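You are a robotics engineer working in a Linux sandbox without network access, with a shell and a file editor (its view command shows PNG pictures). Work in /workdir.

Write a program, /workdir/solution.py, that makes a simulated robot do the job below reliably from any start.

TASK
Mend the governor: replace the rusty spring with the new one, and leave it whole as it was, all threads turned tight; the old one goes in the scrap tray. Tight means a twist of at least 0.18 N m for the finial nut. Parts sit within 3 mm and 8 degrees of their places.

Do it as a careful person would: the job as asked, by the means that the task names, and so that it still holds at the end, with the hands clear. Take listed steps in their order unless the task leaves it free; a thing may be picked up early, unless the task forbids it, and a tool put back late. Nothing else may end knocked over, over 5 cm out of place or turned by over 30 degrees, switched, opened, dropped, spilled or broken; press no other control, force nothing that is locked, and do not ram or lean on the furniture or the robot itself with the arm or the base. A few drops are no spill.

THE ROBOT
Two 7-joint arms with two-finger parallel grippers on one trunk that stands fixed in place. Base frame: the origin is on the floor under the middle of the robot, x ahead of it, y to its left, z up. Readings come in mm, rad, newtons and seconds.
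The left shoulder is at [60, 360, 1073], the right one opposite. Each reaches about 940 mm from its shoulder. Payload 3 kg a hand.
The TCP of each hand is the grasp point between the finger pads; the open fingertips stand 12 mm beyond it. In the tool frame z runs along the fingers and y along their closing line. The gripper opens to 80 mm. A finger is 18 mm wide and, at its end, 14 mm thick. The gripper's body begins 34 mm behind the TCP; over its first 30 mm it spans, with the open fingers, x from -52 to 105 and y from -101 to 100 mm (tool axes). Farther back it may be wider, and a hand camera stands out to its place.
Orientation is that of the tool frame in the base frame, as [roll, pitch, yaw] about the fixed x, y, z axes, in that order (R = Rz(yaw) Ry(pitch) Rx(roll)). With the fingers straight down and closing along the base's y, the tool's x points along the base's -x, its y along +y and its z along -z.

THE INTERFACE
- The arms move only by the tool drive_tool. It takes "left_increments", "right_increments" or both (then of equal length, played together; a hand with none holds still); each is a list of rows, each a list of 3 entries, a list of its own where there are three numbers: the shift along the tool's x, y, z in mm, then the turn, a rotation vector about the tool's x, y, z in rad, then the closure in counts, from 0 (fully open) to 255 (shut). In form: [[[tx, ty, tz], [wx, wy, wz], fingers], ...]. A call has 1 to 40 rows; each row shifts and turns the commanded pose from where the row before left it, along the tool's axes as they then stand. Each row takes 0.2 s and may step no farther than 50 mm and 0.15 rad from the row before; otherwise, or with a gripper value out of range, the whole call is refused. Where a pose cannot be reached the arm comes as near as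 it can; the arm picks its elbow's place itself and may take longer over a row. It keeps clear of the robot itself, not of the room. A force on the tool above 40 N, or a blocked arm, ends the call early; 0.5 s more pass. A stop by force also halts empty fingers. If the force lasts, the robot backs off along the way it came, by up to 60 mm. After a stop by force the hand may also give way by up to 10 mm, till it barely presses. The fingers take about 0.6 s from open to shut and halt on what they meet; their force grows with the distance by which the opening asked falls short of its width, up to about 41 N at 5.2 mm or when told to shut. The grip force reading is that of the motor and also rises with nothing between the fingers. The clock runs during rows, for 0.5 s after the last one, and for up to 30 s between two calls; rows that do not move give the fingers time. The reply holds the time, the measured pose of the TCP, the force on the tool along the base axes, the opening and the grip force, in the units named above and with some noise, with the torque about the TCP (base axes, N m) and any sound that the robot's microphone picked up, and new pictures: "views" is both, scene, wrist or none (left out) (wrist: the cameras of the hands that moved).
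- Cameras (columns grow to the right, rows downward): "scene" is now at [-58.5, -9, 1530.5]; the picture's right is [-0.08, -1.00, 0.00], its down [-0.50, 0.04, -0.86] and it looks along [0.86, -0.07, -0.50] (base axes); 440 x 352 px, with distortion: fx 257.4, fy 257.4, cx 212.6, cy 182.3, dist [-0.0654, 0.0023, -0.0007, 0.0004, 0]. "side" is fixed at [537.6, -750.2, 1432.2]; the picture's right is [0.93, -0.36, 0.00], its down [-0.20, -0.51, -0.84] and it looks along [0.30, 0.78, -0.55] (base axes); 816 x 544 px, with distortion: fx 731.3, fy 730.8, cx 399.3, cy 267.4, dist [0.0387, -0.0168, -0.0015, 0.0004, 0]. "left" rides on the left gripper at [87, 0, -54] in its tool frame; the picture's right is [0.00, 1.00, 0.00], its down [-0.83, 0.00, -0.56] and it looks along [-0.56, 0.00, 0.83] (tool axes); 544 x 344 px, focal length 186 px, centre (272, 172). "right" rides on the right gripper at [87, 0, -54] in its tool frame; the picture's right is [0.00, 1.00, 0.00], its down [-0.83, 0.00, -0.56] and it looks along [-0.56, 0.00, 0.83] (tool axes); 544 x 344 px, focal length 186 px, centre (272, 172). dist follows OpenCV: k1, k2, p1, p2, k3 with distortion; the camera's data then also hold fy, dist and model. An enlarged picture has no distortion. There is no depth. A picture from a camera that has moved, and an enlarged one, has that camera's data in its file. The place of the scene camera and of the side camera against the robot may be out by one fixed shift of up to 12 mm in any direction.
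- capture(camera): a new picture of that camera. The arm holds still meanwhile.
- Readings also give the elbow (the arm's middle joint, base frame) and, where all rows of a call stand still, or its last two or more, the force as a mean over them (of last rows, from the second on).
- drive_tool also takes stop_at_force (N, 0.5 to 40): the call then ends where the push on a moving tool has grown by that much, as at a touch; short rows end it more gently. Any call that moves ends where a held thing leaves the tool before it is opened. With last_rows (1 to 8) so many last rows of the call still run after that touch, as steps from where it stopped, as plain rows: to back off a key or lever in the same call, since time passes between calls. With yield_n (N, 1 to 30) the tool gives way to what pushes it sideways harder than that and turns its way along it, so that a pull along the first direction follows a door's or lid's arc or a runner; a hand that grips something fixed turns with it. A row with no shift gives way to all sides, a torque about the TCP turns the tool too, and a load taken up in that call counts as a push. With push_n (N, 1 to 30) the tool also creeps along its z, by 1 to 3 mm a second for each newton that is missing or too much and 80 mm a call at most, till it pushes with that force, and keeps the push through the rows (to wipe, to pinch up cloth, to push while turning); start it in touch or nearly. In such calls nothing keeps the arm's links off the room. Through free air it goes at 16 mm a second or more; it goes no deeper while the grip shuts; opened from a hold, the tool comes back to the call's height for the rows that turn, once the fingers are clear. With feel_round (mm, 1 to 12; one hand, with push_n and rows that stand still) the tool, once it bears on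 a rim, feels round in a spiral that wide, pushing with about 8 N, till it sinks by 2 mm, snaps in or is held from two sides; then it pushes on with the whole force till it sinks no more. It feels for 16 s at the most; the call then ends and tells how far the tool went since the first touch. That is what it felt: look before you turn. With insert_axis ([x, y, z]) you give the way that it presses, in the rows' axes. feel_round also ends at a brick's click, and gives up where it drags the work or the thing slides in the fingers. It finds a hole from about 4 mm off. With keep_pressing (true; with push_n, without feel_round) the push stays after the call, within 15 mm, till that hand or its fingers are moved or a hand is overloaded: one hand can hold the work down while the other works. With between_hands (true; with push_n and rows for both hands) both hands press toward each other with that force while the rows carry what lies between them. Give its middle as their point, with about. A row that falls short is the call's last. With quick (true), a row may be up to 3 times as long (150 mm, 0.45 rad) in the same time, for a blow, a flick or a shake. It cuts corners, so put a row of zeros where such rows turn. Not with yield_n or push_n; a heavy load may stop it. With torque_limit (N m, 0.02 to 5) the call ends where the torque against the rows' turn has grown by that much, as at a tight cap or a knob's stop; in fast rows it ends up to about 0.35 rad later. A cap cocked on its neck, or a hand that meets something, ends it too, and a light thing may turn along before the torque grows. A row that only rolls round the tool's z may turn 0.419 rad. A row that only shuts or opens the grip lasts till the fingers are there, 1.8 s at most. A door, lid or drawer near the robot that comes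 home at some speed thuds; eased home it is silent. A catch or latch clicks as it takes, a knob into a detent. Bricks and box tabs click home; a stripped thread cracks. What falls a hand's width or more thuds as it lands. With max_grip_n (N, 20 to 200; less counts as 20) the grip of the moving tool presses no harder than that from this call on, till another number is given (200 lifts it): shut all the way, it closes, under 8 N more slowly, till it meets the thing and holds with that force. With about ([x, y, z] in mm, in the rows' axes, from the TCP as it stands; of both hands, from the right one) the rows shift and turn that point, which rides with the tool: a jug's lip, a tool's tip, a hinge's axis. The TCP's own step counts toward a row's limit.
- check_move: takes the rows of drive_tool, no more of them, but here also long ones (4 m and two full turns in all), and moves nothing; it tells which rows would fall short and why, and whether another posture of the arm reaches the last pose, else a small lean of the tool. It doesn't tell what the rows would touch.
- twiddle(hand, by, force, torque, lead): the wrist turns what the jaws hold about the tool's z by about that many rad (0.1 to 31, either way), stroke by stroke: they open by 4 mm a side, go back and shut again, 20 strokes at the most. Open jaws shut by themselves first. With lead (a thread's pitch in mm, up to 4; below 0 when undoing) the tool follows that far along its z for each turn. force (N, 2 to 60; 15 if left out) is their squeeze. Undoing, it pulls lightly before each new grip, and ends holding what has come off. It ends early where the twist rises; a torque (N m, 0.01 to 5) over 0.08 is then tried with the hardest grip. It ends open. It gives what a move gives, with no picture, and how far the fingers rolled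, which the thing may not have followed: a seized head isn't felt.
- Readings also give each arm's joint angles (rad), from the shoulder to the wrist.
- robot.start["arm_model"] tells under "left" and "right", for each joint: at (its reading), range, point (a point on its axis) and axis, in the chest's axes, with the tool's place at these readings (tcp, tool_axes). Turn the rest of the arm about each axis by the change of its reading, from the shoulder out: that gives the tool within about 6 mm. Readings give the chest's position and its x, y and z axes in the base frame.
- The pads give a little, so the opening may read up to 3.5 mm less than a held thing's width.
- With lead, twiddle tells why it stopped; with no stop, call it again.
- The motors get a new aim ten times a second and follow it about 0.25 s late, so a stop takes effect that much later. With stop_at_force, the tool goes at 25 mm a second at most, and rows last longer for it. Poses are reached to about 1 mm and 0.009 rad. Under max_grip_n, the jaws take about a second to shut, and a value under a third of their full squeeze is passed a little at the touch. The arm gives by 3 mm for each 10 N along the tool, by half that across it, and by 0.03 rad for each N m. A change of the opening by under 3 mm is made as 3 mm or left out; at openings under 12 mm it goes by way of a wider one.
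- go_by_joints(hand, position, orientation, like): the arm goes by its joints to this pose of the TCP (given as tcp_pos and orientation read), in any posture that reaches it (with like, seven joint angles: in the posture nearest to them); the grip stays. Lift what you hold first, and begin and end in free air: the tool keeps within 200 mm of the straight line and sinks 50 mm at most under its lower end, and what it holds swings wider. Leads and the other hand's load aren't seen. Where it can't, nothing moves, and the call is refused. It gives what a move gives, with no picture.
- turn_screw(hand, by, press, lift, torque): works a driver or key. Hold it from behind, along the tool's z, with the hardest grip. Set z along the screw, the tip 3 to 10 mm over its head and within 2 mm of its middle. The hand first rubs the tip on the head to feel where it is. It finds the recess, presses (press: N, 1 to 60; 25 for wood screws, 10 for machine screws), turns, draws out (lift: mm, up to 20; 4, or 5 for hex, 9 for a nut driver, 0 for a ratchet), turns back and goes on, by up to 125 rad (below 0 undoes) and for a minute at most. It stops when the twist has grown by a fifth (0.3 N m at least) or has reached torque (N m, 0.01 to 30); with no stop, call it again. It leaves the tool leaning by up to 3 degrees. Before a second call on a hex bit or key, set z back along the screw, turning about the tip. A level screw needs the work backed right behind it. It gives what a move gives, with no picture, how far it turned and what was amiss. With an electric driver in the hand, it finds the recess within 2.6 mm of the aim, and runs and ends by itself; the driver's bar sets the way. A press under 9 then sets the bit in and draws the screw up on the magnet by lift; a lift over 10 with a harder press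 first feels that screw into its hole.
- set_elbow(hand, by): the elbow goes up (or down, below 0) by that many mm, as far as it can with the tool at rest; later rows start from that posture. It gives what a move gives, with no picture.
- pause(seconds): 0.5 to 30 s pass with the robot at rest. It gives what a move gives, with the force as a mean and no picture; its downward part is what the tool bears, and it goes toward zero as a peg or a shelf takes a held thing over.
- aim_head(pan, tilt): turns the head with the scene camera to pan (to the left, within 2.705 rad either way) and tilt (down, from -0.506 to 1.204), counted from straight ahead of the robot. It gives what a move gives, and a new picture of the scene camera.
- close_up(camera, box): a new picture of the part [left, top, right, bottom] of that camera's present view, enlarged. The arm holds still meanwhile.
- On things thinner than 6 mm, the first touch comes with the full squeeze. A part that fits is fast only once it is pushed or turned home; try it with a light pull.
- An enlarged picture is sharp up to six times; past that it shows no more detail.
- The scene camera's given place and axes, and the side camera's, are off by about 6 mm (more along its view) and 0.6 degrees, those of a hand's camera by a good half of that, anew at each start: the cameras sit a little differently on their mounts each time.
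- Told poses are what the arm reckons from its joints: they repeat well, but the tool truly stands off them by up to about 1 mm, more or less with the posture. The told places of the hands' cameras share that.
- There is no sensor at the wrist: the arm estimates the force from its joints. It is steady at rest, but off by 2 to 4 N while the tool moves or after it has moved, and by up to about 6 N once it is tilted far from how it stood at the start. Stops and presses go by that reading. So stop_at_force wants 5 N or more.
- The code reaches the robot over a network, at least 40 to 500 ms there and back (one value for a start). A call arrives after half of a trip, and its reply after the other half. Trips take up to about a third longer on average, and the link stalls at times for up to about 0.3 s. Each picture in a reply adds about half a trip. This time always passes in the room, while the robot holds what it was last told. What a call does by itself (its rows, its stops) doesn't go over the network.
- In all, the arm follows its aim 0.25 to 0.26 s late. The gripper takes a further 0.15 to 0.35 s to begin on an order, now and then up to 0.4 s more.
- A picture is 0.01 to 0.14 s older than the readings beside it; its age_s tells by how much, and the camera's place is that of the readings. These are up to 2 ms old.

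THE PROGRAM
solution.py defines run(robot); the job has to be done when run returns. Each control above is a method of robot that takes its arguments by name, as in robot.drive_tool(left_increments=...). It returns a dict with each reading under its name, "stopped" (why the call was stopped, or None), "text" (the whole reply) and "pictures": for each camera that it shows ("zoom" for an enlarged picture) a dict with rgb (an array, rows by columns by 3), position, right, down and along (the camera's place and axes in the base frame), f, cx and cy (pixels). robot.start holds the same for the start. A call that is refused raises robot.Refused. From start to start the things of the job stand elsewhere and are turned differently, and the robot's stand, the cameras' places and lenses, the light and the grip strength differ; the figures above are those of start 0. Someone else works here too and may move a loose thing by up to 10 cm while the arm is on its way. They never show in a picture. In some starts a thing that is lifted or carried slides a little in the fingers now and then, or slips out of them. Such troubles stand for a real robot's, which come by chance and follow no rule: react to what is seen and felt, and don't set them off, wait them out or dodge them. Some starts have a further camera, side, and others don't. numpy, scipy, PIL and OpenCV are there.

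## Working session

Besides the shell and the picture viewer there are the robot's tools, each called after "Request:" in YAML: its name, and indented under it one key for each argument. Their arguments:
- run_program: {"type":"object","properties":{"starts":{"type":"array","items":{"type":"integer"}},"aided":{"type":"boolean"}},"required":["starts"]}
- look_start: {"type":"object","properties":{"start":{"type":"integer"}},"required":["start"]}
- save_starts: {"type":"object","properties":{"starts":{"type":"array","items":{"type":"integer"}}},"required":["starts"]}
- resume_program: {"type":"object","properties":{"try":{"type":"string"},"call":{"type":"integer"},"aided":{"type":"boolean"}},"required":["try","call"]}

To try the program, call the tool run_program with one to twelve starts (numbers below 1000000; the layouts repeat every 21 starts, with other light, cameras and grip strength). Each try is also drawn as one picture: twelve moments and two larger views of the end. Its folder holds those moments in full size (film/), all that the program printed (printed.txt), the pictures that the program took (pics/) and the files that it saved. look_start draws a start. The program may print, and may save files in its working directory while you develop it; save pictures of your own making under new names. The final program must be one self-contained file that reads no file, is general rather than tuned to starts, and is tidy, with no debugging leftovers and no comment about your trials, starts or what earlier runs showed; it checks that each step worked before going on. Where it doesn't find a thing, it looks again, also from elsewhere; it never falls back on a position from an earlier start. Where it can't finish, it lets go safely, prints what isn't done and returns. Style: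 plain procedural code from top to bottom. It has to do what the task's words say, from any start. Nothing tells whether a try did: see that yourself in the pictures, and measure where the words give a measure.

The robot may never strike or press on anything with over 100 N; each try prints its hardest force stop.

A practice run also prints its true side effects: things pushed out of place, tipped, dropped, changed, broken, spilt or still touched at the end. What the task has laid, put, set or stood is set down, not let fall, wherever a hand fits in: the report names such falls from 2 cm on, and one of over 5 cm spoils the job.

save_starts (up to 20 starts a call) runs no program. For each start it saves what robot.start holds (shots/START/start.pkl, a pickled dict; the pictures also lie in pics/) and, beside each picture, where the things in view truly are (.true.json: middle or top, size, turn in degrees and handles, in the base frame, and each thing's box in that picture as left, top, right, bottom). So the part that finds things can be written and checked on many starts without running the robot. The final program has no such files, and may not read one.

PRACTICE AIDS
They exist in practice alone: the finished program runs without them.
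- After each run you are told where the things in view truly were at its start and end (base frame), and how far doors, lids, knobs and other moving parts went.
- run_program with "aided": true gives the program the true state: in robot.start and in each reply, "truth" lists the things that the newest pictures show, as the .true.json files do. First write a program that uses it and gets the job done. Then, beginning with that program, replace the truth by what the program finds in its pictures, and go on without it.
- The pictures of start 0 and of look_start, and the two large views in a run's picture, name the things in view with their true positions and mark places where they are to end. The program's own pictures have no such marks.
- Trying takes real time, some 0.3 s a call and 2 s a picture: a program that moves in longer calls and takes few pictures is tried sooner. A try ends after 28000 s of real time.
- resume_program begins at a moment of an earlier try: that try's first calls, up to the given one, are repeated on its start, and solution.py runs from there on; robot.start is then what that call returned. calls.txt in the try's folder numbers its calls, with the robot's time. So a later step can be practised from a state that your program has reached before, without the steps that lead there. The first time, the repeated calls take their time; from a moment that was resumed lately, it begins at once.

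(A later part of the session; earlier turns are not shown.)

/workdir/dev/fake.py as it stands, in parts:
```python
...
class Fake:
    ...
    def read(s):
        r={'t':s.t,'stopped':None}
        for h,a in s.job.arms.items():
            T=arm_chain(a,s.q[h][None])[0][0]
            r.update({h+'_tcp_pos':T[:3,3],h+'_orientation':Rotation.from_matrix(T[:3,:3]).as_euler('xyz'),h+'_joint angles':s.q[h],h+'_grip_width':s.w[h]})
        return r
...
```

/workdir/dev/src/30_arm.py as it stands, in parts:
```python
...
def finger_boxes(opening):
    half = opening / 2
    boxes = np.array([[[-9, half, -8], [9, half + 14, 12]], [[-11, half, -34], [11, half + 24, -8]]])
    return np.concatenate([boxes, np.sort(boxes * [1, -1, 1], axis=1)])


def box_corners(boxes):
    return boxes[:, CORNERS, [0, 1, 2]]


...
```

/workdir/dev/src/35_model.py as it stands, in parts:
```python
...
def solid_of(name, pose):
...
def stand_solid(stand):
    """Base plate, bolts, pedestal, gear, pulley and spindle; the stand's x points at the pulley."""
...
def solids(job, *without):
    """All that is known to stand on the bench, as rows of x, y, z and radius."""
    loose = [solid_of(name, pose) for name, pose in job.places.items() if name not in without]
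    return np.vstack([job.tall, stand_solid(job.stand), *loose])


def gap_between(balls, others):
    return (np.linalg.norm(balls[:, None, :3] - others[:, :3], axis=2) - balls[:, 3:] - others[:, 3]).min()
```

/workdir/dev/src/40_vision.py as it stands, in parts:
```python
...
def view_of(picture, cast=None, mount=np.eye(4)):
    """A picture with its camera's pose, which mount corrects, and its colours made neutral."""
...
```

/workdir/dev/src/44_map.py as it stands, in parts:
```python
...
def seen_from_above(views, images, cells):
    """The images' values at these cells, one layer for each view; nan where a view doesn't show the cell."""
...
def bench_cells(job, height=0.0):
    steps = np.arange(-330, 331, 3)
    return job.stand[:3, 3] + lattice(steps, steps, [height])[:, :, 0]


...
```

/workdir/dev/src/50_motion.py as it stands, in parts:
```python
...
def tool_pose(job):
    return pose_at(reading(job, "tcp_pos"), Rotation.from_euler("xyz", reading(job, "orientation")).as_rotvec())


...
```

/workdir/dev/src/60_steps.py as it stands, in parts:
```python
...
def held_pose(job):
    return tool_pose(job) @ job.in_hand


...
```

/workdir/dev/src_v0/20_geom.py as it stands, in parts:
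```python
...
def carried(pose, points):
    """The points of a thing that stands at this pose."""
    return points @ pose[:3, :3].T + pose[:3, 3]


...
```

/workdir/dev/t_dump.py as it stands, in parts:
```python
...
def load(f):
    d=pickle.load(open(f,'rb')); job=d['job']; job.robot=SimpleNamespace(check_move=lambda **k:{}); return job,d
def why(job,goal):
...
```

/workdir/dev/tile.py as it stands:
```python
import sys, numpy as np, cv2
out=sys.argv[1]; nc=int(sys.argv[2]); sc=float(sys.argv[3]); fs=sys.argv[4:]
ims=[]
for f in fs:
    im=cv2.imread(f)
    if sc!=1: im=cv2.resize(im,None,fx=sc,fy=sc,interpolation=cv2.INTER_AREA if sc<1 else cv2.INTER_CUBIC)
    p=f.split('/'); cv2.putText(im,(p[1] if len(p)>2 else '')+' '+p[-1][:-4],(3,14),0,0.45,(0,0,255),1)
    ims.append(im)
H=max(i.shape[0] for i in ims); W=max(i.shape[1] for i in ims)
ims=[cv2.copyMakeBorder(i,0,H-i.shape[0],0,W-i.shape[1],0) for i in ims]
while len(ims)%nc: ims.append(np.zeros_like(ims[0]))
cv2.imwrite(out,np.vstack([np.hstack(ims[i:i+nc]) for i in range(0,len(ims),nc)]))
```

```bash
cd /workdir && cat dev/src/40_vision.py dev/src/42_fit.py dev/src/44_map.py
```

```text
# ---------------------------------------------------------------- pictures

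def colour_cast(rgb):
    """Bench, floor and walls are grey, so the commonest colour is the camera's own cast."""
    colours = rgb.reshape(-1, 3) + 1.0
    return np.median(colours / colours.mean(1, keepdims=True), axis=0)


def view_of(picture, cast=None, mount=np.eye(4)):
    """A picture with its camera's pose, which mount corrects, and its colours made neutral."""
    pose = pose_at(picture["position"])
    axes = np.column_stack([picture["right"], picture["down"], picture["along"]])
    pose[:3, :3] = Rotation.from_matrix(axes).as_matrix()
    cast = colour_cast(picture["rgb"]) if cast is None else cast
    rgb = cv2.GaussianBlur((picture["rgb"] / cast / 255).astype(np.float32), (0, 0), 0.6)
    return SimpleNamespace(told=pose, pose=pose @ mount, rgb=rgb, cast=cast, covers=[], f=picture["f"],
                           centre=np.array([picture["cx"], picture["cy"]]), dist=picture.get("dist", (0, 0)))


def pixels(view, points):
    local = (points - view.pose[:3, 3]) @ view.pose[:3, :3]
    flat = local[..., :2] / np.maximum(local[..., 2:], 1.0)
    square = np.minimum((flat ** 2).sum(-1, keepdims=True), 2.0)
    return flat * (1 + view.dist[0] * square + view.dist[1] * square ** 2) * view.f + view.centre


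def sampled(image, places, outside=0.0):
    flat = places.reshape(-1, 2)
    values = ndimage.map_coordinates(image, [flat[:, 1], flat[:, 0]], order=1, cval=outside)
    return values.reshape(places.shape[:-1])


def tint(view, colour):
    """How much each pixel is of this colour, from 0 to 1."""
    hsv = cv2.cvtColor(view.rgb + 0.02, cv2.COLOR_RGB2HSV)
    low, high = HUES[colour]
    off = np.abs(wrapped(hsv[..., 0] - (low + high) / 2, 360)) - (high - low) / 2
    return np.clip(1 - off / 6, 0, 1) * np.clip((hsv[..., 1] - 0.15) / 0.35, 0, 1)


def spot_governor(views):
    """The foot of the likeliest brass and copper column on a dark pedestal, and how likely it is."""
    step = 7
    grid = lattice(np.arange(250, 1000, step), np.arange(-550, 550, step), np.arange(650, 1060, step))
    feet = grid[:, :, :-30]

    def layer(volume, bottom, top):
        slices = [volume[:, :, k:k + feet.shape[2]] for k in range(bottom // step, top // step + 1)]
        return np.maximum(np.mean(slices, axis=0), 0)

    def blurred(image, sigma):
        return cv2.GaussianBlur(image, (0, 0), sigma)

    total = 0
    for view in views:
        warm, grey, places = tint(view, "warm"), view.rgb.mean(2) + 0.01, pixels(view, grid)
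        column = sampled(blurred(warm, 1) - blurred(warm, 10), places)
        dark = sampled(np.clip(1 - blurred(grey, 1) / blurred(grey, 15), -0.3, 0.5) * (1 - warm), places)
        score = np.cbrt(layer(dark, 0, 42) * layer(column, 70, 119) * layer(column, 175, 189))
        total = total + ndimage.uniform_filter(ndimage.maximum_filter(score, 3), 3)
    return feet[np.unravel_index(total.argmax(), total.shape)], total.max()


# ---------------------------------------------------------------- laying models over pictures

def sight(view, colour, pieces, covers):
    """A model to be found in a view: its convex pieces of this colour, and those that may hide them."""
    layers = np.dstack([tint(view, colour), view.rgb]).astype(np.float32)
    return SimpleNamespace(view=view, layers=layers, pieces=pieces, covers=covers)


def outline(seen, pose):
    """Points of the model that lie on its free outline in the picture, and the outward normals there."""
    shapes = [carried(pose, piece) for piece in seen.pieces + seen.covers] + seen.view.covers
    hulls = []
    for shape in shapes:
        flat = pixels(seen.view, shape)
        order = cv2.convexHull(flat.astype(np.float32), returnPoints=False).ravel()
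        sides = flat[np.roll(order, -1)] - flat[order]
        lengths = np.linalg.norm(sides, axis=1) + 1e-9
        hulls.append((order, flat[order], sides[:, ::-1] * [1, -1] / lengths[:, None], lengths))
    points, normals = [], []
    for piece, (order, _, outward, lengths) in zip(seen.pieces, hulls):
        run = np.concatenate([[0], np.cumsum(lengths)])
        stops = np.linspace(0, run[-1], int(np.clip(run[-1] / 3, 24, 120)), endpoint=False)
        along = np.column_stack([np.interp(stops, run, column) for column in piece[np.append(order, order[0])].T])
        places = pixels(seen.view, carried(pose, along))
        free = ((places > 3) & (places < np.array(seen.layers.shape[1::-1]) - 4)).all(1)
        for other, corners, sides, _ in hulls:
            if other is not order:
                free &= (places @ sides.T - (corners * sides).sum(1)).max(1) > 1.5
        points.append(along[free])
        normals.append(outward[np.searchsorted(run, stops, "right") - 1][free])
    return np.vstack(points), np.vstack(normals)


def edges(seen, places, normals, reach):
    """For each place the offset of the best edge along its normal (pixels), and how clear that edge is."""
    step = max(0.6, reach / 12)
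    count = int(reach / step) + 4
    offsets = np.arange(-count, count + 1) * step
    lines = (places[:, None] + offsets[:, None] * normals[:, None]).astype(np.float32)
    profiles = cv2.remap(seen.layers, lines[..., 0], lines[..., 1], cv2.INTER_LINEAR, borderMode=cv2.BORDER_REPLICATE)
    drop = ndimage.correlate1d(profiles, [0.2, 0.4, 0.4, 0, -0.4, -0.4, -0.2], axis=1)[:, 3:-3]
    contrast = np.linalg.norm(drop[..., 1:], axis=2) / (profiles[:, 3:-3, 1:].mean(2).mean(1, keepdims=True) + 0.2)
    strength = np.maximum(drop[..., 0] + 0.5 * np.tanh(contrast), 0)
    best = (strength * np.exp(-0.4 * (offsets[3:-3] / reach) ** 2))[:, 1:-1].argmax(1) + 1
    before, peak, after = (strength[np.arange(len(best)), best + k] for k in (-1, 0, 1))
    fraction = np.clip(0.5 * (after - before) / np.maximum(2 * peak - before - after, 1e-6), -1, 1)
    return offsets[3:-3][best] + fraction * step, peak


def fit(sights, place, spread, reaches):
    """The state for which the outlines lie on edges, sought within each reach (mm) in turn.

    place(state, view) gives the model's pose. The state begins as zeros, and spread says how far
    each entry may be expected to move. Returns it with the share of the outlines that was found.
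    """
    free = np.diag(spread)[np.flatnonzero(spread)]
    units, found = np.zeros(len(free)), 0.0
    for reach in reaches:
        errors, rates, weights, slack = [], [], [], []
        for seen in sights:
            view, state = seen.view, units @ free
            pose = place(state, view)
            points, normals = outline(seen, pose)
            if len(points) < 5:
                continue
            places = pixels(view, carried(pose, points))
            scale = view.f / max((carried(pose, points.mean(0)) - view.pose[:3, 3]) @ view.pose[:3, 2], 20)
            offsets, strength = edges(seen, places, normals, max(reach * scale, 2.0))
            nudged = [pixels(view, carried(place(state + nudge, view), points)) for nudge in free / 100]
            rates.append(((np.array(nudged) - places) * normals).sum(2).T * 100 / scale)
            errors.append(offsets / scale)
            weights.append(np.clip(strength / 0.5, 0, 1) ** 2)
            slack.append(np.full(len(points), 0.3 + 0.5 / scale))
        if not errors:
            return units @ free, 0.0
        errors, rates, weights, slack = (np.concatenate(rows) for rows in (errors, rates, weights, slack))
        step = np.zeros(len(units))
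        for width in (1.0, 0.5, 0.25, 0.15):
            trust = weights / (1 + ((errors - rates @ step) / np.maximum(width * reach, slack / 2)) ** 2) ** 2
            trust = trust / (4 * slack) ** 2
            step = np.linalg.solve(rates.T * trust @ rates + np.eye(len(units)), rates.T * trust @ errors - units)
        units += step
        found = np.mean((np.abs(errors - rates @ step) < slack) * weights)
    return units @ free, found


def best_pose(name, views, guesses, spread, axes=np.eye(3)):
    """The thing's pose near one of the guesses that suits the views best, and how well it does.

    spread is that of its shifts along the axes and of its turns about them.
    """
    sights = [sight(view, THINGS[name].colour, *shape_of(name)) for view in views]

    def refined(guess, reaches):
        def place(state, view=None):
            pivot = pose_at(middle_of(name, guess))
            return pivot @ pose_at(axes @ state[:3], axes @ state[3:]) @ shifted(guess, -pivot[:3, 3])

        state, found = fit(sights, place, spread, reaches)
        return place(state), found

    size = 2 if name == "tray" else 1
    rough = sorted((refined(guess, (8 * size, 5 * size, 3 * size)) for guess in guesses), key=lambda trial: -trial[1])
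    return max((refined(pose, (3, 2, 1.5, 1)) for pose, _ in rough[:3]), key=lambda trial: trial[1])


def rough_governor(views, foot):
    """The governor's foot near this one and the turn of its head, from where the views show brass."""
    grid = foot + lattice(np.arange(-24, 25, 3), np.arange(-24, 25, 3), np.arange(-45, 46, 4)).reshape(-1, 3)
    images = [cv2.GaussianBlur(tint(view, "brass"), (0, 0), 3) for view in views]

    def brass(offset):
        return np.mean([sampled(image, pixels(view, grid + offset)) for view, image in zip(views, images)], axis=0)

    yaws = np.radians(np.arange(0, 120, 6))
    heads = [pose_at(UP * THINGS["head"].seat, UP * yaw) for yaw in yaws]
    scores = [np.prod([brass(ball) for ball in carried(head, BALL_CENTRES)], axis=0) for head in heads]
    turn, cell = np.unravel_index(np.argmax(scores * brass(UP * SPINDLE_TIP)), (len(yaws), len(grid)))
    return pose_at(grid[cell], UP * (yaws[turn] - np.radians(30)))


def fit_with_camera(views, colour, pieces, covers, pose, spread):
    """Fits a model's place and yaw together with the camera's true seat on the hand."""
    def place(state, view):
        camera = view.told @ pose_at(state[4:7], state[7:])
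        return view.pose @ np.linalg.inv(camera) @ pose @ pose_at(state[:3], UP * state[3])

    sights = [sight(view, colour, pieces, covers) for view in views]
    state, found = fit(sights, place, [*spread, 4, 4, 4, 0.005, 0.005, 0.005], (9, 7, 5, 3, 2, 1, 1))
    return pose @ pose_at(state[:3], UP * state[3]), pose_at(state[4:7], state[7:]), found


# ---------------------------------------------------------------- the bench around the governor

def rays(view, places):
    directions = np.column_stack([(places - view.centre) / view.f, np.ones(len(places))]) @ view.pose[:3, :3].T
    return directions / np.linalg.norm(directions, axis=1, keepdims=True)


def marked_points(first, second):
    """The places of marks that can be followed from one picture to a second, taken close by."""
    one, two = (np.uint8(np.clip(110 * view.rgb.mean(2) / view.rgb.mean(), 0, 255)) for view in (first, second))
    marks = cv2.goodFeaturesToTrack(one, 900, 0.01, 3)
    there = cv2.calcOpticalFlowPyrLK(one, two, marks, None, winSize=(9, 9), maxLevel=3)[0]
    back = cv2.calcOpticalFlowPyrLK(two, one, there, None, winSize=(9, 9), maxLevel=3)[0]
    steady = np.linalg.norm(back - marks, axis=2)[:, 0] < 0.4
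    u, v = rays(first, marks[steady, 0]), rays(second, there[steady, 0])
    base, normal = second.pose[:3, 3] - first.pose[:3, 3], np.cross(u, v)
    square = (normal ** 2).sum(1) + 1e-12
    depth = (np.cross(base, v) * normal).sum(1) / square
    good = (square > 0.04 ** 2) & (depth > 0) & (np.abs(normal @ base) / np.sqrt(square) < 0.004 * depth)
    return first.pose[:3, 3] + u[good] * depth[good, None]


def tall_things(pairs, stand):
    """Balls that cover what rises from the bench around the governor, such as the leaflet."""
    points = np.vstack([marked_points(*pair) for pair in pairs])
    distance, height = np.linalg.norm((points - stand[:3, 3])[:, :2], axis=1), points[:, 2] - stand[2, 3]
    points = points[(distance > 90) & (distance < 520) & (height > 60) & (height < 300)]
    points = points[cKDTree(points).query_ball_point(points, 35, return_length=True) >= 5]
    return np.vstack([balls_at(np.unique(np.round(points / 6), axis=0) * 6, 10.0), board_through(points, stand[2, 3])])


def board_through(points, bench):
    """Balls that fill a flat board, such as the leaflet, on which many of the points lie."""
    if len(points) < 20:
        return np.zeros((0, 4))
    trios = points[np.random.default_rng(0).integers(len(points), size=(400, 3))]
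    normals = np.cross(trios[:, 1] - trios[:, 0], trios[:, 2] - trios[:, 0])
    steep = np.linalg.norm(normals[:, :2], axis=1, keepdims=True) > np.abs(normals[:, 2:])
    normals /= np.linalg.norm(normals, axis=1, keepdims=True) + 1e-9
    on_board = steep & (np.abs(np.einsum("tpi,ti->tp", points - trios[:, :1], normals)) < 5)
    marks = points[on_board[on_board.sum(1).argmax()]]
    if len(marks) < 15:
        return np.zeros((0, 4))
    centre = marks.mean(0)
    normal = np.linalg.svd(marks - centre)[2][2]
    across = np.cross(UP, normal) / np.linalg.norm(normal[:2])
    rising = np.cross(normal, across) / np.cross(normal, across)[2]
    sideways = (marks - centre) @ across
    grid = lattice(np.arange(sideways.min() - 40, sideways.max() + 50, 12), np.arange(0, 280, 11) + bench - centre[2])
    return balls_at(centre + grid @ [across, rising], 10.0)


def seen_from_above(views, images, cells):
    """The images' values at these cells, one layer for each view; nan where a view doesn't show the cell."""
    layers = []
    for view, image in zip(views, images):
        image = image.astype(np.float32)
        for cover in view.covers:
            cv2.fillConvexPoly(image, cv2.convexHull(np.int32(pixels(view, cover))), float("nan"))
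        layers.append(sampled(image, pixels(view, cells), np.nan))
    return np.array(layers)


def share_of(layers):
    return np.nansum(layers, axis=0) / np.maximum(np.isfinite(layers).sum(0), 1.5)


def bench_cells(job, height=0.0):
    steps = np.arange(-330, 331, 3)
    return job.stand[:3, 3] + lattice(steps, steps, [height])[:, :, 0]


def map_bench(job, views):
    """Notes how much bare bench there is around each cell, and where low things lie."""
    cells = bench_cells(job)
    near = np.linalg.norm(cells - job.stand[:3, 3], axis=2) < 170
    greys = seen_from_above(views, [view.rgb.mean(2) for view in views], cells)
    colours = seen_from_above(views, [np.ptp(view.rgb, axis=2) / (view.rgb.max(2) + 0.05) for view in views], cells)
    shades = greys / np.array([np.nanmedian(grey[near]) for grey in greys])[:, None, None]
    plain = np.where(np.isfinite(greys), (colours < 0.14) & (shades > 0.6), np.nan)
    job.bare = 3 * ndimage.distance_transform_edt(ndimage.median_filter(share_of(plain) > 0.45, 3))
    job.clutter = balls_at(cells[::2, ::2][job.bare[::2, ::2] == 0] + 15 * UP, 5.0)


def likely_places(job, name, views):
    """Spots on the bench where these views show the thing's colour, the likeliest first."""
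    height, size = {"tray": (12, 20), "head": (18, 16)}.get(name, (16, 6))
    cells = bench_cells(job, height)
    colour = share_of(seen_from_above(views, [tint(view, THINGS[name].colour) for view in views], cells))
    score = ndimage.gaussian_filter(colour, size / 3)
    peaks = (score == ndimage.maximum_filter(score, 13)) & (score > 0.08)
    others = [middle_of(other, pose) for other, pose in job.places.items() if other != "tray" and not on_spindle(job, pose)]
    taken = cKDTree(np.vstack([job.tall[:, :3], job.stand[:3, 3], *others])[:, :2])
    return [spot - height * UP for spot in cells[peaks][np.argsort(-score[peaks])] if taken.query(spot[:2])[0] > 15]


def pulley_side(stand, views):
    """Of the three turns of the stand that suit the head, the one with light bolts on a dark plate."""
    greys = [view.rgb.min(2) / np.median(view.rgb) for view in views]
    bolts = BOLTS[:, None] + np.vstack([ring(2, 0, 4), ring(8, 0, 12)])

    def contrast(turn):
        shades = seen_from_above(views, greys, carried(turn, bolts))
        return np.nanmedian(shades[..., :4].mean(2) - np.median(shades[..., 4:], axis=2))

    return max((stand @ pose_at(turn=UP * np.radians(angle)) for angle in (0, 120, 240)), key=contrast)
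```

```bash
cd /workdir && cat dev/dbg.py dev/fake.py dev/t_dump.py dev/last.sh
```

```text
# ================= development logging (not part of the final program)
import time as _time, pickle as _pickle
np.set_printoptions(precision=1, suppress=True, linewidth=200)
_D = SimpleNamespace(truth={}, n=0, log=open('log.txt', 'w'), job=None, depth=0)
_TN = {'new spring': 'spring', 'rusty spring': 'rusty spring', 'sleeve': 'governor sleeve', 'head': 'three-ball governor head', 'nut': 'finial nut', 'tray': 'scrap tray'}
def _log(*a):
    t = _D.job.readings.get('t', 0) if _D.job else 0
    print(f"{t:6.1f} #{_D.calls:3d}", '  ' * _D.depth, *a, file=_D.log, flush=True)
_D.calls = 0
_call = call
def call(job, control, **kw):
    _D.job = job
    r = _call(job, control, **kw); _D.calls += 1
    if r.get('truth'):
        tr = r['truth']; tr = tr['things'] if isinstance(tr, dict) and 'things' in tr else tr
        _D.truth = {t['name']: t for t in tr}
    if r.get('stopped') or control in ('twiddle', 'set_elbow') or 'feel_round' in kw or 'heard' in r.get('text', '') or 'sound' in r.get('text', ''):
        extra = [l for l in r['text'].split('\n') if not l.startswith(('left_', 'right_', 't:', 'chest', 'head', 'left joints', 'right joints'))]
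        _log('  >', control, {k: v for k, v in kw.items() if 'increments' not in k and k != 'insert_axis'}, 'tcp', reading(job, 'tcp_pos'), 'w', reading(job, 'grip_width'), 'F', reading(job, 'contact_force'), '|', ' '.join(extra).replace('the force on the tool changed by as much as was asked', 'touch').replace('; the commanded pose is now the measured one', '')[:300], reading(job, 'elbow') if control == 'set_elbow' else '')
    return r
_within = within_reach
def within_reach(job, poses):
    ok = _within(job, poses); _D.calls += 1
    if not ok: _log('  check_move: short')
    return ok
_best = best_pose
def best_pose(name, views, guesses, spread, axes=np.eye(3)):
    pose, found = _best(name, views, guesses, spread, axes)
    t = _D.truth.get(_TN[name]); m = middle_of(name, pose); ex = ''
    if t and 'centre' in t: ex = f"| err {m - np.array(t['centre'])} true tilt {t.get('tilt')} yaw {t.get('yaw')}"
    _D.n += 1
    _log(f"  fit{_D.n} {name} found {found:.2f} mid {m} tilt {np.degrees(np.arccos(np.clip(pose[2,2],-1,1))):.1f} moved {m - middle_of(name, guesses[0])}", ex)
    ims = []
    for v in views:
        im = np.ascontiguousarray((np.clip(v.rgb, 0, 1) * 255).astype(np.uint8)[:, :, ::-1])
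        pts, _ = outline(sight(v, THINGS[name].colour, *shape_of(name)), pose)
        for p in pixels(v, carried(pose, pts)): cv2.circle(im, (int(round(p[0] * 16)), int(round(p[1] * 16))), 12, (0, 255, 0), -1, cv2.LINE_AA, 4)
        cv2.putText(im, f"{_D.n} {name} {found:.2f}", (5, 25), 0, 0.8, (0, 255, 255), 2); ims.append(cv2.copyMakeBorder(im, 0, max(0, 400 - im.shape[0]), 0, 0, 0)[:400])
    if ims: cv2.imwrite(f'fit{_D.n:02d}.jpg', np.hstack(ims))
    _pickle.dump(dict(name=name, views=[SimpleNamespace(**{**vars(v), 'rgb': (np.clip(v.rgb, 0, 1.27) * 200).astype(np.uint8)}) for v in views], guesses=guesses, spread=spread, axes=axes, truth=t, pose=pose), open(f'fit{_D.n:02d}.pkl', 'wb'))
    return pose, found
def _wrap(fname, show=None):
    f = globals()[fname]
    def g(job, *a, **k):
        _D.job = job; t0 = _time.process_time()
        _log(fname, *[x for x in a if isinstance(x, (str, int))]); _D.depth += 1
        try: r = f(job, *a, **k)
        finally: _D.depth -= 1
        if show: _log('  =', fname, show(job, r), f'cpu {_time.process_time() - t0:.1f}')
        return r
    globals()[fname] = g
def _hp(job):
    T = tool_pose(job); return f"tcp {T[:3,3]} tilt {np.degrees(np.arccos(np.clip(-T[2,2],-1,1))):.0f} head {np.degrees(spin_of(T)):.0f} q {np.array2string(reading(job,'joint angles'),precision=2)} w {reading(job,'grip_width')}"
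_wrap('survey', lambda job, r: f"{job.hand} stand {job.stand[:3,3]} yaw {np.degrees(bearing(job.stand[:3,0])):.1f} mount {job.eyes[job.hand].mount[:3,3]}")
_wrap('pick', lambda job, r: f"held {job.held} " + _hp(job))
_wrap('carry', lambda job, r: (f"goal {r[:3,3]} " if r is not None else 'None ') + _hp(job))
_wrap('lower', lambda job, r: f"{r:.1f}")
_wrap('tighten', lambda job, r: r)
for _f in ('bring', 'find', 'set_down', 'put_on_spindle', 'put_in_tray'): _wrap(_f)
_travel = travel
def _dump(job, tag, **more):
    _D.m = getattr(_D, 'm', 0) + 1
    if _D.m < 12: _pickle.dump(dict(job=SimpleNamespace(**{**{k: v for k, v in vars(job).items() if k != 'robot'}, 'readings': {k: v for k, v in job.readings.items() if k != 'pictures'}}), **more), open(f'dump{_D.m:02d}_{tag}.pkl', 'wb'))
    return _D.m
def travel(job, goal):
    ok = _travel(job, goal)
    if not ok: _log('  travel failed to', goal[:3, 3], 'dump', _dump(job, 'travel', goal=goal), _hp(job))
    e = reading(job, 'elbow')
    if abs(e[1]) > 490: _log('  elbow out', e)
    return ok
_bring = bring
def bring(job, *a):
    if a == ('nut', 'bench'): _dump(job, 'ready')
    try: return _bring(job, *a)
    except Exception:
        _D.m = min(getattr(_D, 'm', 0), 10); _dump(job, 'fail'); raise
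"""Kinematic stand-in for the robot: tests planning only.  usage: fake.py dumpglob [seeds] [-v]"""
exec(open('dev/off.py').read())
import copy, traceback
V='-v' in sys.argv
class Fake:
    Refused=KeyError
    def __init__(s,job,world):
        s.job=job; s.world=world; s.q={h:np.array(job.readings[h+'_joint angles']) for h in job.arms}; s.w={h:80. for h in job.arms}; s.maxy=0; s.t=0
    def read(s):
        r={'t':s.t,'stopped':None}
        for h,a in s.job.arms.items():
            T=arm_chain(a,s.q[h][None])[0][0]
            r.update({h+'_tcp_pos':T[:3,3],h+'_orientation':Rotation.from_matrix(T[:3,:3]).as_euler('xyz'),h+'_joint angles':s.q[h],h+'_grip_width':s.w[h]})
        return r
    def follow(s,h,rows):
        a=s.job.arms[h]; q=s.q[h][None]; T=arm_chain(a,q)[0][0]; room=[1]; short=False
        for sh,tu,c in rows:
            T=T@pose_at(sh,tu); q,room=postures(a,T[None],q,8,0.0 if room[0]>0.15 else 0.7); short|=room[0]<-0.4
            if h=='right': s.maxy=min(s.maxy,arm_chain(a,q)[1][0,3,1])
        return q[0],short
    def drive_tool(s,**k):
        h='left' if 'left_increments' in k else 'right'; rows=k[h+'_increments']; s.q[h],short=s.follow(h,rows); s.t+=0.2*len(rows)+0.8
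        if short: s.job.notes.append('SHORT')
        s.w[h]=80*(1-rows[-1][2]/255)
        if s.w[h]<1:
            T=arm_chain(s.job.arms[h],s.q[h][None])[0][0]
            n=s.job.held or min((n for n in s.world if n!='tray'),key=lambda n:np.linalg.norm(carried(s.world[n],UP*THINGS[n].grips[0][1])-T[:3,3])); s.w[h]=2*THINGS[n].radius
        return s.read()
    def check_move(s,**k):
        h='left' if 'left_increments' in k else 'right'; m=s.maxy; short=s.follow(h,k[h+'_increments'])[1]; s.maxy=m; return {h+' hand would fall short':short}
    def set_elbow(s,hand,by):
        a=s.job.arms[hand]; q,room=natural_postures(a,arm_chain(a,s.q[hand][None])[0]); s.q[hand]=(q[0]+s.q[hand])/2; s.q[hand]=postures(a,arm_chain(a,q)[0],s.q[hand][None],8,0)[0][0]; return s.read()
def look(job,*a): return SimpleNamespace(**vars(camera_at(job,tool_pose(job))))
def check_grip(job): pass
def lower(job,goal): rise(job,goal[2,3]-held_pose(job)[2,3]); return 0
def turn_nut(job,sense,**k): pass
def tighten(job):
    rise(job,-THREAD); return True
def learn_eye(job,name):
    if len(two_views(job,name,middle_of(name,job.places[name]),100))<2: job.notes.append('few views')
def best_pose(name,views,guesses,*a):
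    if len(views)<2: JOB.notes.append('few views')
    return guesses[0],1.0
def find(job,name,views=()):
    job.places.pop(name,None)
    if len([1 for _ in circle_over(job,job.stand[:3,3],300)])<3: job.notes.append('few circle')
    if len(two_views(job,name,middle_of(name,job.robot.world[name]),100))<2: job.notes.append('few views')
    job.places[name]=job.robot.world[name]
def confirm(job,name):
    W=job.robot.world
    if job.plot and job.plot[0]==name and not on_spindle(job,W[name]) and job.plot[2]():
        W[name]=job.plot[1](job,W[name]); job.plot=None; del job.places[name]; job.notes.append(f'moved to {middle_of(name,W[name])[:2].round()}'); return False
    return True
_let=let_go
def let_go(job,name):
    job.robot.world[name]=held_pose(job); job.notes.append(name[0]+job.hand[0].upper()+('^' if on_spindle(job,held_pose(job)) else '_'))
    _let(job,name); job.just=job.robot.t
_tr=travel
def travel(job,goal):
    ok=_tr(job,goal); job.fails+=not ok
    if not ok and V: print('travel failed',tool_pose(job)[:3,3],goal[:3,3]); pickle.dump(dict(job=SimpleNamespace(**{k:v for k,v in vars(job).items() if k not in('robot','plot')}),goal=goal),open(f'/tmp/fail{job.fails}.pkl','wb'))
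    return ok
STEPS=[("nut","bench"),("head","bench"),("sleeve","bench"),("rusty spring","tray"),("new spring","spindle"),("sleeve","spindle"),("head","spindle"),("nut","spindle")]
def trial(f,seed,mover=None):
    global JOB
    JOB=job=pickle.load(open(f,'rb'))['job']; rng=np.random.default_rng(seed)
    job.lost_over_spindle=False; job.notes=[]; job.fails=0; job.plot=None; job.just=-9
    job.robot=Fake(job,dict(job.places)); job.readings=job.robot.read()
    def move(job,P):
        for _ in range(200):
            a=rng.uniform(0,7); Q=shifted(P,rng.uniform(50,100)*np.array([np.cos(a),np.sin(a),0])); Q=shifted(Q,UP*(job.bench-lowest_of('new spring',Q)))
            i,j=np.round((middle_of('new spring',Q)-job.stand[:3,3]+330)[:2]/3).astype(int)
            if 0<=min(i,j) and max(i,j)<221 and job.bare[i,j]>20 and gap_between(solid_of('new spring',Q),solids(job,'new spring'))>8: return Q
        return P
    if seed: job.plot=('new spring',move,lambda: job.robot.t>job.just+1)
    t0=time.time(); res='ok'
    try:
        for st in STEPS: bring(job,*st)
        rest_arm(job)
    except RuntimeError as e:
        res=f'FAIL {e}'; job.plot=None; robot=job.robot; del job.robot; pickle.dump(dict(job=job),open(f"/tmp/stop_{f.split('start')[1].split('/')[0]}_{seed}.pkl",'wb')); job.robot=robot
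    return res,job,time.time()-t0
if __name__=='__main__':
    fs={}
    for f in sorted(glob.glob('runs/*/dump*ready.pkl')): fs[int(f.split('start')[1].split('/')[0])%21]=f
    sel=[int(x) for x in sys.argv[1].split(',')] if sys.argv[1]!='all' else sorted(fs)
    for s in sel:
        for seed in eval(sys.argv[2]):
            res,job,dt=trial(fs[s],seed); print(s,seed,res,' '.join(job.notes),'fails',job.fails,f'elbow {job.robot.maxy:.0f} {dt:.0f}s',flush=True)
exec(open('dev/off.py').read())
NAMES=['fingers','fing/bench','hand','hand/clutter','hand/bench','arm','arm/bench']
def load(f):
    d=pickle.load(open(f,'rb')); job=d['job']; job.robot=SimpleNamespace(check_move=lambda **k:{}); return job,d
def why(job,goal):
    global way_is_free
    def wf(job,legs,things):
        joints,opening,room=reading(job,"joint angles")[None],float(reading(job,"grip_width")),[1.0]
        at_start=clearances(job,legs[0][0],joints[0],opening,things)
        for k,(leg,needed) in enumerate(zip(legs,(np.minimum(at_start,0)-1,6,6,6,-1))):
            for j,pose in enumerate(leg[1:]):
                joints,room=postures(job.arm,pose[None],joints,6,0.0 if room[0]>0.15 else 0.7); c=clearances(job,pose,joints[0],opening,things)
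                if room[0]<-0.3 or (c<needed).any():
                    print(f'level {legs[1][0][2,3]:.0f} leg {k} {j+1}/{len(leg)-1} room {room[0]:.2f} q {joints[0]}',[(NAMES[i],round(c[i],1)) for i in np.flatnonzero(c<needed)]); return False
        return True
    old=way_is_free; way_is_free=wf; r=plan_route(job,goal); way_is_free=old; return r
if __name__=='__main__':
    job,d=load(sys.argv[1]); print(tool_pose(job)[:3,3],d['goal'][:3,3],reading(job,'joint angles')); print(natural_postures(job.arm,d['goal'][None])); why(job,d['goal'])
#!/bin/bash
# usage: last.sh n_pics cols scale
cd /workdir; date; D=$(ls -d runs/* | tail -1); tail -1 $D/calls.txt; python3 dev/tile.py v/a.png $2 $3 $(ls $D/pics/*.png | tail -$1)
```

```bash
cd /workdir && cat dev/off.py && timeout 550 python dev/fake.py 11 "[0]" -v 2>&1 | tail -30
```

```text
import sys,pickle,time,glob; sys.path.insert(0,'dev')
for f in sorted(glob.glob('dev/src/[1-8]*.py')): exec(compile(open(f).read(),f,'exec'))
from col import truth
np.set_printoptions(precision=2,suppress=True,linewidth=200)
def alltruth(s):
    th={}
    import json
    for k in (s%21,s%21+21):
        for f in glob.glob(f'shots/{k}/pics/*.true.json'):
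            for t in json.load(open(f))['things']:
                if 'centre' in t or t['name'] not in th: th[t['name']]=t
    return th
def truejob(s,hand):
    d=pickle.load(open(f'shots/{s}/start.pkl','rb')); T=alltruth(s)
    job=SimpleNamespace(arm=arm_model(d,hand),bench=740.0,hand=hand)
    n=T['finial nut']; yaw=np.radians(n['yaw'])
    job.stand=pose_at([*n['centre'][:2],740],UP*yaw)
    t=T['scrap tray']; job.tray=pose_at([*(t.get('centre') or t['top'])[:2],740],UP*np.radians(t['yaw']))
    L=T.get('leaflet'); job.tall=np.zeros((0,4))
    if L:
        P=pose_at([*L['centre'][:2],740],UP*np.radians(L['yaw']))
        g=lattice(np.arange(-210,211,20),np.linspace(0,1,15),[0]).reshape(-1,3); g=np.column_stack([g[:,0],-96+135*g[:,1],265*g[:,1]])
        job.tall=balls_at(carried(P,g),10)
    job.clutter=np.zeros((0,4))
    B=T.get('peg board')
    if B: job.clutter=balls_at(carried(pose_at([*B['centre'][:2],740],UP*np.radians(B['yaw'])),lattice(np.arange(-21,22,7),np.arange(-105,106,7),[16])),5)
    sp=T['spring']; c=np.array(sp['centre'])
    if sp['tilt']<45: P=pose_at(c-14*UP)
    else:
        a=np.radians(sp['yaw']+90); ax=np.array([np.cos(a),np.sin(a),0]); P=pose_at(c-14*ax,leaning(ax))
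    job.places={'new spring':P}
    return job,d,T
travel failed [ 520.05 -125.77  784.12] [ 445.05 -200.77  950.12]
travel failed [ 520.05 -125.77  784.12] [ 445.05 -200.77  950.12]
travel failed [ 520.05 -125.77  784.12] [ 445.05 -200.77  950.12]
travel failed [ 520.05 -125.77  784.12] [ 445.05 -200.77  950.12]
travel failed [ 520.05 -125.77  784.12] [ 445.05 -200.77  950.12]
travel failed [ 520.05 -125.77  784.12] [ 445.05 -200.77  950.12]
travel failed [ 520.05 -125.77  784.12] [ 445.05 -200.77  950.12]
travel failed [ 520.05 -125.77  784.12] [ 445.05 -200.77  950.12]
travel failed [ 520.05 -125.77  784.12] [ 445.05 -200.77  950.12]
travel failed [ 520.05 -125.77  784.12] [ 445.05 -200.77  950.12]
travel failed [ 520.05 -125.77  784.12] [ 445.05 -200.77  950.12]
travel failed [ 520.05 -125.77  784.12] [ 445.05 -200.77  950.12]
11 0 FAIL the hand finds no way with the nut nL_ hL_ sL_ rL_ nL^ sL^ hL^ fails 12 elbow 0 9s
```

```bash
cd /workdir && python - <<'E'
exec(open('dev/t_dump.py').read().split("if __name__")[0])
job,d=load('/tmp/fail1.pkl')
print(job.held, job.in_hand, job.stand[:3,3], tool_pose(job)[:3,3], d['goal'][:3,3])
for n,p in job.places.items(): print(n,p[:3,3])
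why(job,d['goal'])
things=solids(job)
s=solid_of(job.held, held_pose(job)); print(gap_between(s,things))
s=solid_of(job.held, d['goal']@job.in_hand); print(gap_between(s,things))
E
```

```text
nut [[ 1.  0.  0. -0.]
 [-0. -1.  0. -0.]
 [-0. -0. -1. 14.]
 [ 0.  0.  0.  1.]] [ 445.05 -200.77  740.12] [ 520.05 -125.77  784.12] [ 445.05 -200.77  950.12]
tray [402.15 -85.9  740.12]
rusty spring [404.66 -83.8  746.73]
new spring [ 445.05 -200.77  812.12]
sleeve [ 445.05 -200.77  840.12]
head [ 445.05 -200.77  860.12]
level 840 leg 0 1/3 room 0.87 q [ 1.    0.75 -0.21  1.71  0.22  0.7   1.03] [('hand', np.float64(-1.3))]
level 870 leg 0 1/5 room 0.87 q [ 1.    0.75 -0.21  1.71  0.22  0.7   1.03] [('hand', np.float64(-1.1))]
level 900 leg 0 1/6 room 0.87 q [ 1.    0.75 -0.21  1.71  0.22  0.71  1.03] [('hand', np.float64(-1.3))]
level 930 leg 0 1/8 room 0.87 q [ 1.    0.75 -0.21  1.71  0.22  0.7   1.03] [('hand', np.float64(-1.2))]
level 960 leg 0 1/9 room 0.87 q [ 1.    0.75 -0.21  1.71  0.22  0.71  1.03] [('hand', np.float64(-1.3))]
level 990 leg 0 1/11 room 0.87 q [ 1.    0.75 -0.21  1.71  0.22  0.7   1.03] [('hand', np.float64(-1.3))]
level 1020 leg 0 1/12 room 0.87 q [ 1.    0.74 -0.21  1.71  0.22  0.71  1.03] [('hand', np.float64(-1.3))]
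level 1050 leg 0 1/14 room 0.87 q [ 1.    0.75 -0.21  1.71  0.22  0.7   1.03] [('hand', np.float64(-1.3))]
level 1080 leg 0 1/15 room 0.87 q [ 1.    0.74 -0.21  1.71  0.22  0.71  1.03] [('hand', np.float64(-1.3))]
level 840 leg 0 1/3 room 0.87 q [ 1.    0.75 -0.21  1.71  0.22  0.7   1.03] [('hand', np.float64(-1.3))]
level 870 leg 0 1/5 room 0.87 q [ 1.    0.75 -0.21  1.71  0.22  0.7   1.03] [('hand', np.float64(-1.1))]
level 900 leg 0 1/6 room 0.87 q [ 1.    0.75 -0.21  1.71  0.22  0.71  1.03] [('hand', np.float64(-1.3))]
level 930 leg 0 1/8 room 0.87 q [ 1.    0.75 -0.21  1.71  0.22  0.7   1.03] [('hand', np.float64(-1.2))]
level 960 leg 0 1/9 room 0.87 q [ 1.    0.75 -0.21  1.71  0.22  0.71  1.03] [('hand', np.float64(-1.3))]
level 990 leg 0 1/11 room 0.87 q [ 1.    0.75 -0.21  1.71  0.22  0.7   1.03] [('hand', np.float64(-1.3))]
level 1020 leg 0 1/12 room 0.87 q [ 1.    0.74 -0.21  1.71  0.22  0.71  1.03] [('hand', np.float64(-1.3))]
level 1050 leg 0 1/14 room 0.87 q [ 1.    0.75 -0.21  1.71  0.22  0.7   1.03] [('hand', np.float64(-1.3))]
level 1080 leg 0 1/15 room 0.87 q [ 1.    0.74 -0.21  1.71  0.22  0.71  1.03] [('hand', np.float64(-1.3))]
43.747189806772866
16.8847342762586
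```

```bash
cd /workdir && timeout 550 python dev/fake.py 4 "[0]" 2>&1 | tail -3; cat > dev/t_bare.py <<'E'
exec(open('dev/off.py').read())
def draw(job):
    im=np.clip(job.bare*4,0,255).astype(np.uint8); im=cv2.cvtColor(im,cv2.COLOR_GRAY2BGR); im[job.bare==0]=(90,40,0)
    im=cv2.resize(im[::-1,::-1],None,fx=3,fy=3,interpolation=0)
    def px(p): d=(p[:2]-job.stand[:2,3]); return (int(331-d[1]),int(331-d[0]))
    for b in job.tall[::3]: cv2.circle(im,px(b),1,(0,0,255),-1)
    for b in stand_solid(job.stand): cv2.circle(im,px(b),2,(0,160,0),-1)
    for n,p in job.places.items():
        for b in solid_of(n,p): cv2.circle(im,px(b),2,(0,255,255) if n!='new spring' else (255,0,255),-1)
    return im,px
if __name__=='__main__':
    ims=[]
    for f in sys.argv[2:]:
        job=pickle.load(open(f,'rb'))['job']; im,px=draw(job); cv2.putText(im,f[-30:],(5,20),0,0.6,(0,255,0),2); ims.append(im)
    cv2.imwrite(sys.argv[1],np.hstack(ims))
E
python dev/t_bare.py v/a.png /tmp/stop_4_0.pkl /tmp/stop_11_0.pkl
```

```text
4 0 FAIL the hand finds no way with the head nR_ fails 0 elbow -312 6s
```

View /workdir/v/a.png

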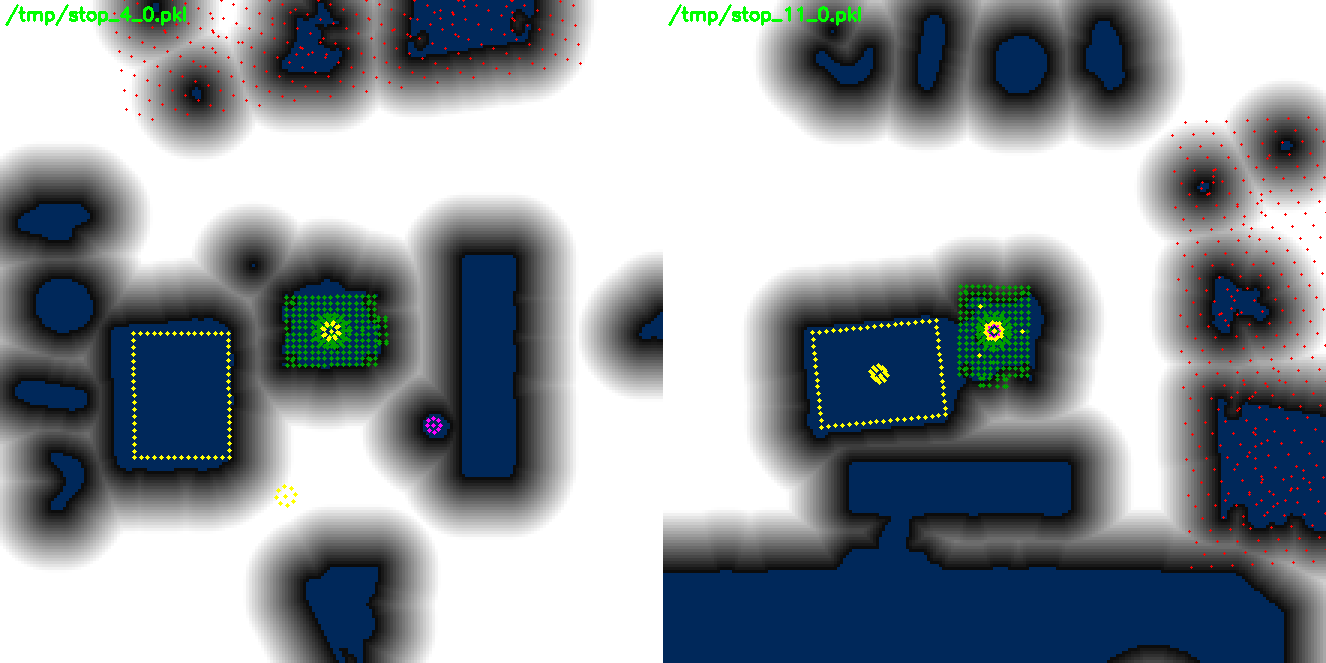

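```bash
cd /workdir && ls runs/023_start4 runs/023_start4/pics | head -60; ls shots/4/pics; python dev/tile.py v/a.png 2 1.2 shots/4/pics/*scene.png $(ls runs/023_start4/pics/*right.png | head -8 | tail -5)
```

```text
runs/023_start4:
calls.txt
dump01_ready.pkl
dump02_travel.pkl
dump03_travel.pkl
dump04_travel.pkl
dump05_travel.pkl
dump06_travel.pkl
dump07_travel.pkl
dump08_travel.pkl
dump09_travel.pkl
dump10_fail.pkl
dump11_travel.pkl
film
film.png
fit01.jpg
fit01.pkl
fit02.jpg
fit02.pkl
fit03.jpg
fit03.pkl
fit04.jpg
fit04.pkl
fit05.pkl
fit06.pkl
fit07.jpg
fit07.pkl
fit08.jpg
fit08.pkl
fit09.pkl
fit10.pkl
fit11.jpg
fit11.pkl
fit12.jpg
fit12.pkl
log.txt
pics
printed.txt
solution.py

runs/023_start4/pics:
000_left.json
000_left.png
000_right.json
000_right.png
000_scene.json
000_scene.png
000_side.json
000_side.png
009_right.json
009_right.png
012_right.json
012_right.png
013_zoom.json
013_zoom.png
018_right.json
018_right.png
020_right.json
020_right.png
021_zoom.json
000_left.json
000_left.png
000_left.true.json
000_right.json
000_right.png
000_right.true.json
000_scene.json
000_scene.png
000_scene.true.json
000_side.json
000_side.png
000_side.true.json
```

View /workdir/v/a.png

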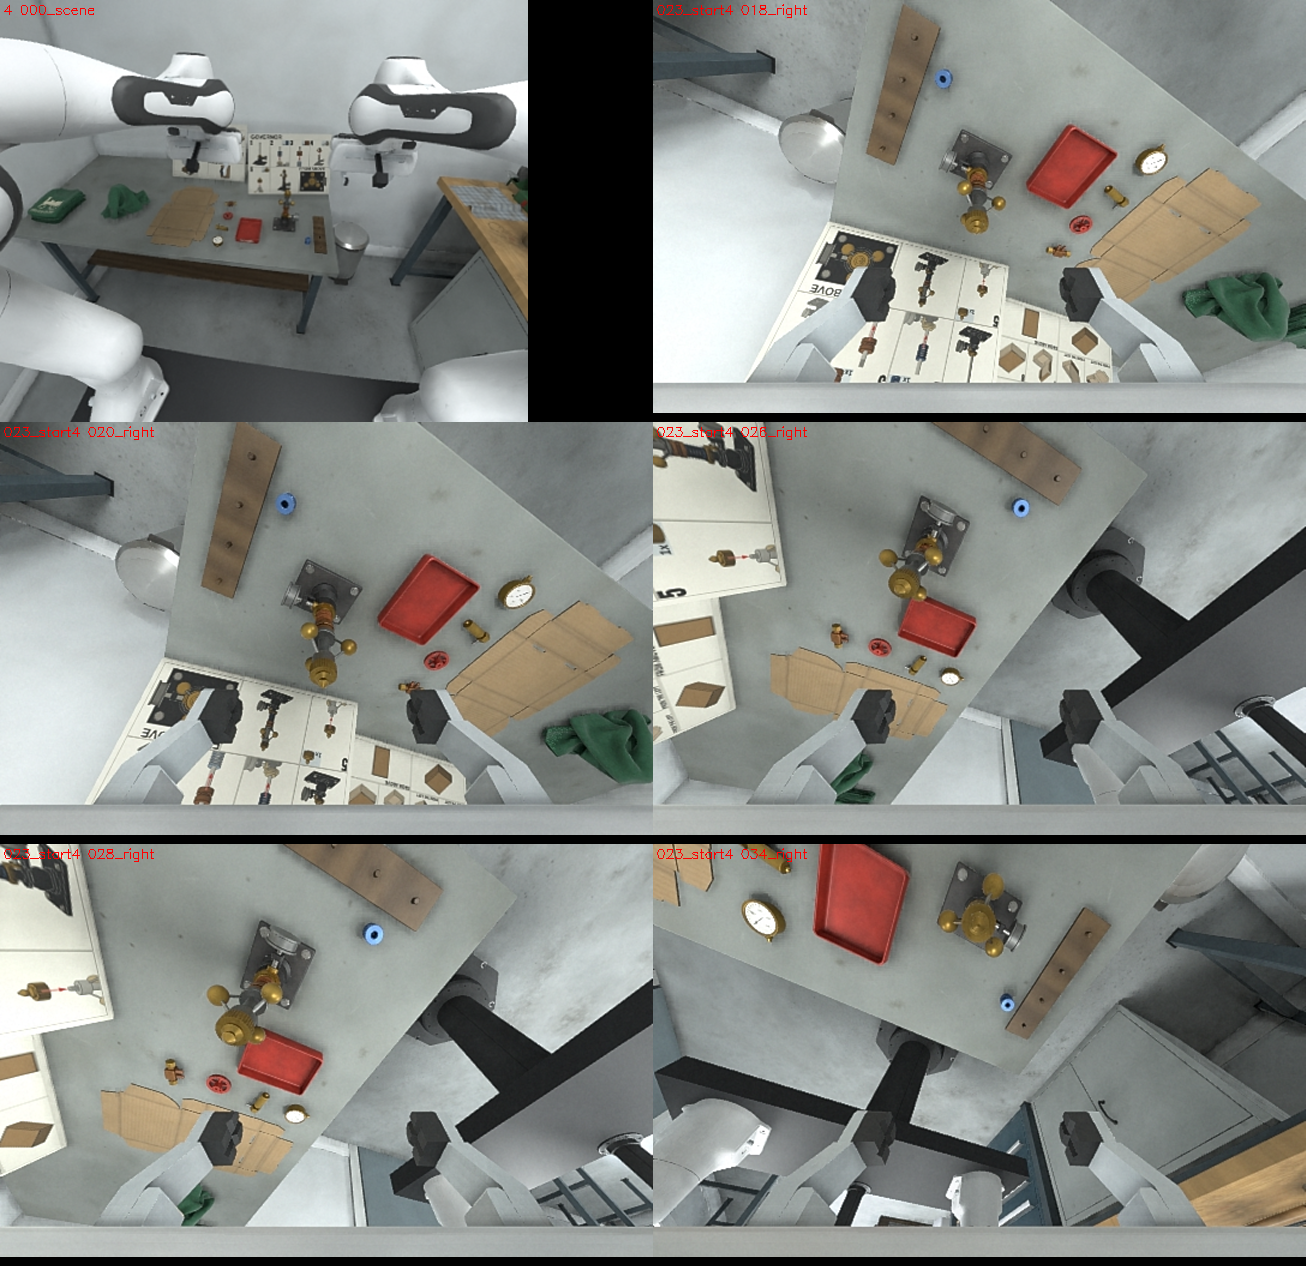

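```bash
cd /workdir && cat runs/023_start4/pics/020_right.json | head -40; cat > dev/t_ortho.py <<'E'
exec(open('dev/off.py').read())
import json
from PIL import Image
def views_of(d,n=8):
    out=[]
    fs=[f for f in sorted(glob.glob(d+'/pics/*')) if f.endswith(('right.png','left.png')) and '/000_' not in f][:n]
    for f in fs:
        j=json.load(open(f[:-3]+'json')); j=j.get('camera',j) if isinstance(j.get('camera'),dict) else j
        j['rgb']=np.array(Image.open(f).convert('RGB')); out.append(j)
    return out
E
python - <<'E'
import json
print(json.load(open('/workdir/runs/023_start4/pics/020_right.json')))
E
```

```text
{"position": [608.3, -76.2, 1070.1], "right": [-0.4638, 0.8859, 0.0016], "down": [0.733, 0.3827, 0.5624], "along": [0.4976, 0.262, -0.8269], "f": 185.8, "cx": 272.0, "cy": 172.0, "age_s": 0.033}{'position': [608.3, -76.2, 1070.1], 'right': [-0.4638, 0.8859, 0.0016], 'down': [0.733, 0.3827, 0.5624], 'along': [0.4976, 0.262, -0.8269], 'f': 185.8, 'cx': 272.0, 'cy': 172.0, 'age_s': 0.033}
```

```bash
cd /workdir && cat >> dev/t_ortho.py <<'E'
def ortho(d):
    job=pickle.load(open(glob.glob(d+'/dump*ready.pkl')[0],'rb'))['job']; eye=job.eyes[job.hand]
    vs=[view_of(p,eye.cast,eye.mount) for p in views_of(d)]
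    for v in vs:
        tool=v.told@np.linalg.inv(eye.seat); v.covers=list(carried(tool,box_corners(finger_boxes(80))))
    cells=bench_cells(job)
    return job,vs,cells
if __name__=='__main__':
    rows=[]
    for d in sys.argv[1:]:
        job,vs,cells=ortho(d)
        rgb=np.dstack([np.nanmedian(seen_from_above(vs,[v.rgb[...,k] for v in vs],cells),axis=0) for k in (2,1,0)])
        im=np.ascontiguousarray(cv2.resize(np.uint8(np.clip(np.nan_to_num(rgb)*255,0,255))[::-1,::-1],None,fx=2,fy=2)); cv2.circle(im,(221,221),133,(0,255,0),1); cv2.putText(im,d[5:],(5,20),0,0.6,(0,0,255),2)
        g=[cv2.GaussianBlur(np.log(v.rgb+0.05),(0,0),0.5) for v in vs]
        L=np.array([seen_from_above(vs,[x[...,k] for x in g],cells) for k in range(3)])
        gr=np.sqrt(sum((np.gradient(L,axis=a)**2).sum(0) for a in (2,3)))
        e=np.nanmedian(gr,axis=0); e=cv2.cvtColor(cv2.resize(np.uint8(np.clip(np.nan_to_num(e)*1500,0,255))[::-1,::-1],None,fx=2,fy=2),cv2.COLOR_GRAY2BGR)
        rows.append(np.vstack([im,e]))
    cv2.imwrite('v/a.png',np.hstack(rows))
E
python -W ignore dev/t_ortho.py runs/023_start4 runs/023_start9 runs/023_start11 runs/023_start15
```

```text
(no output)
```

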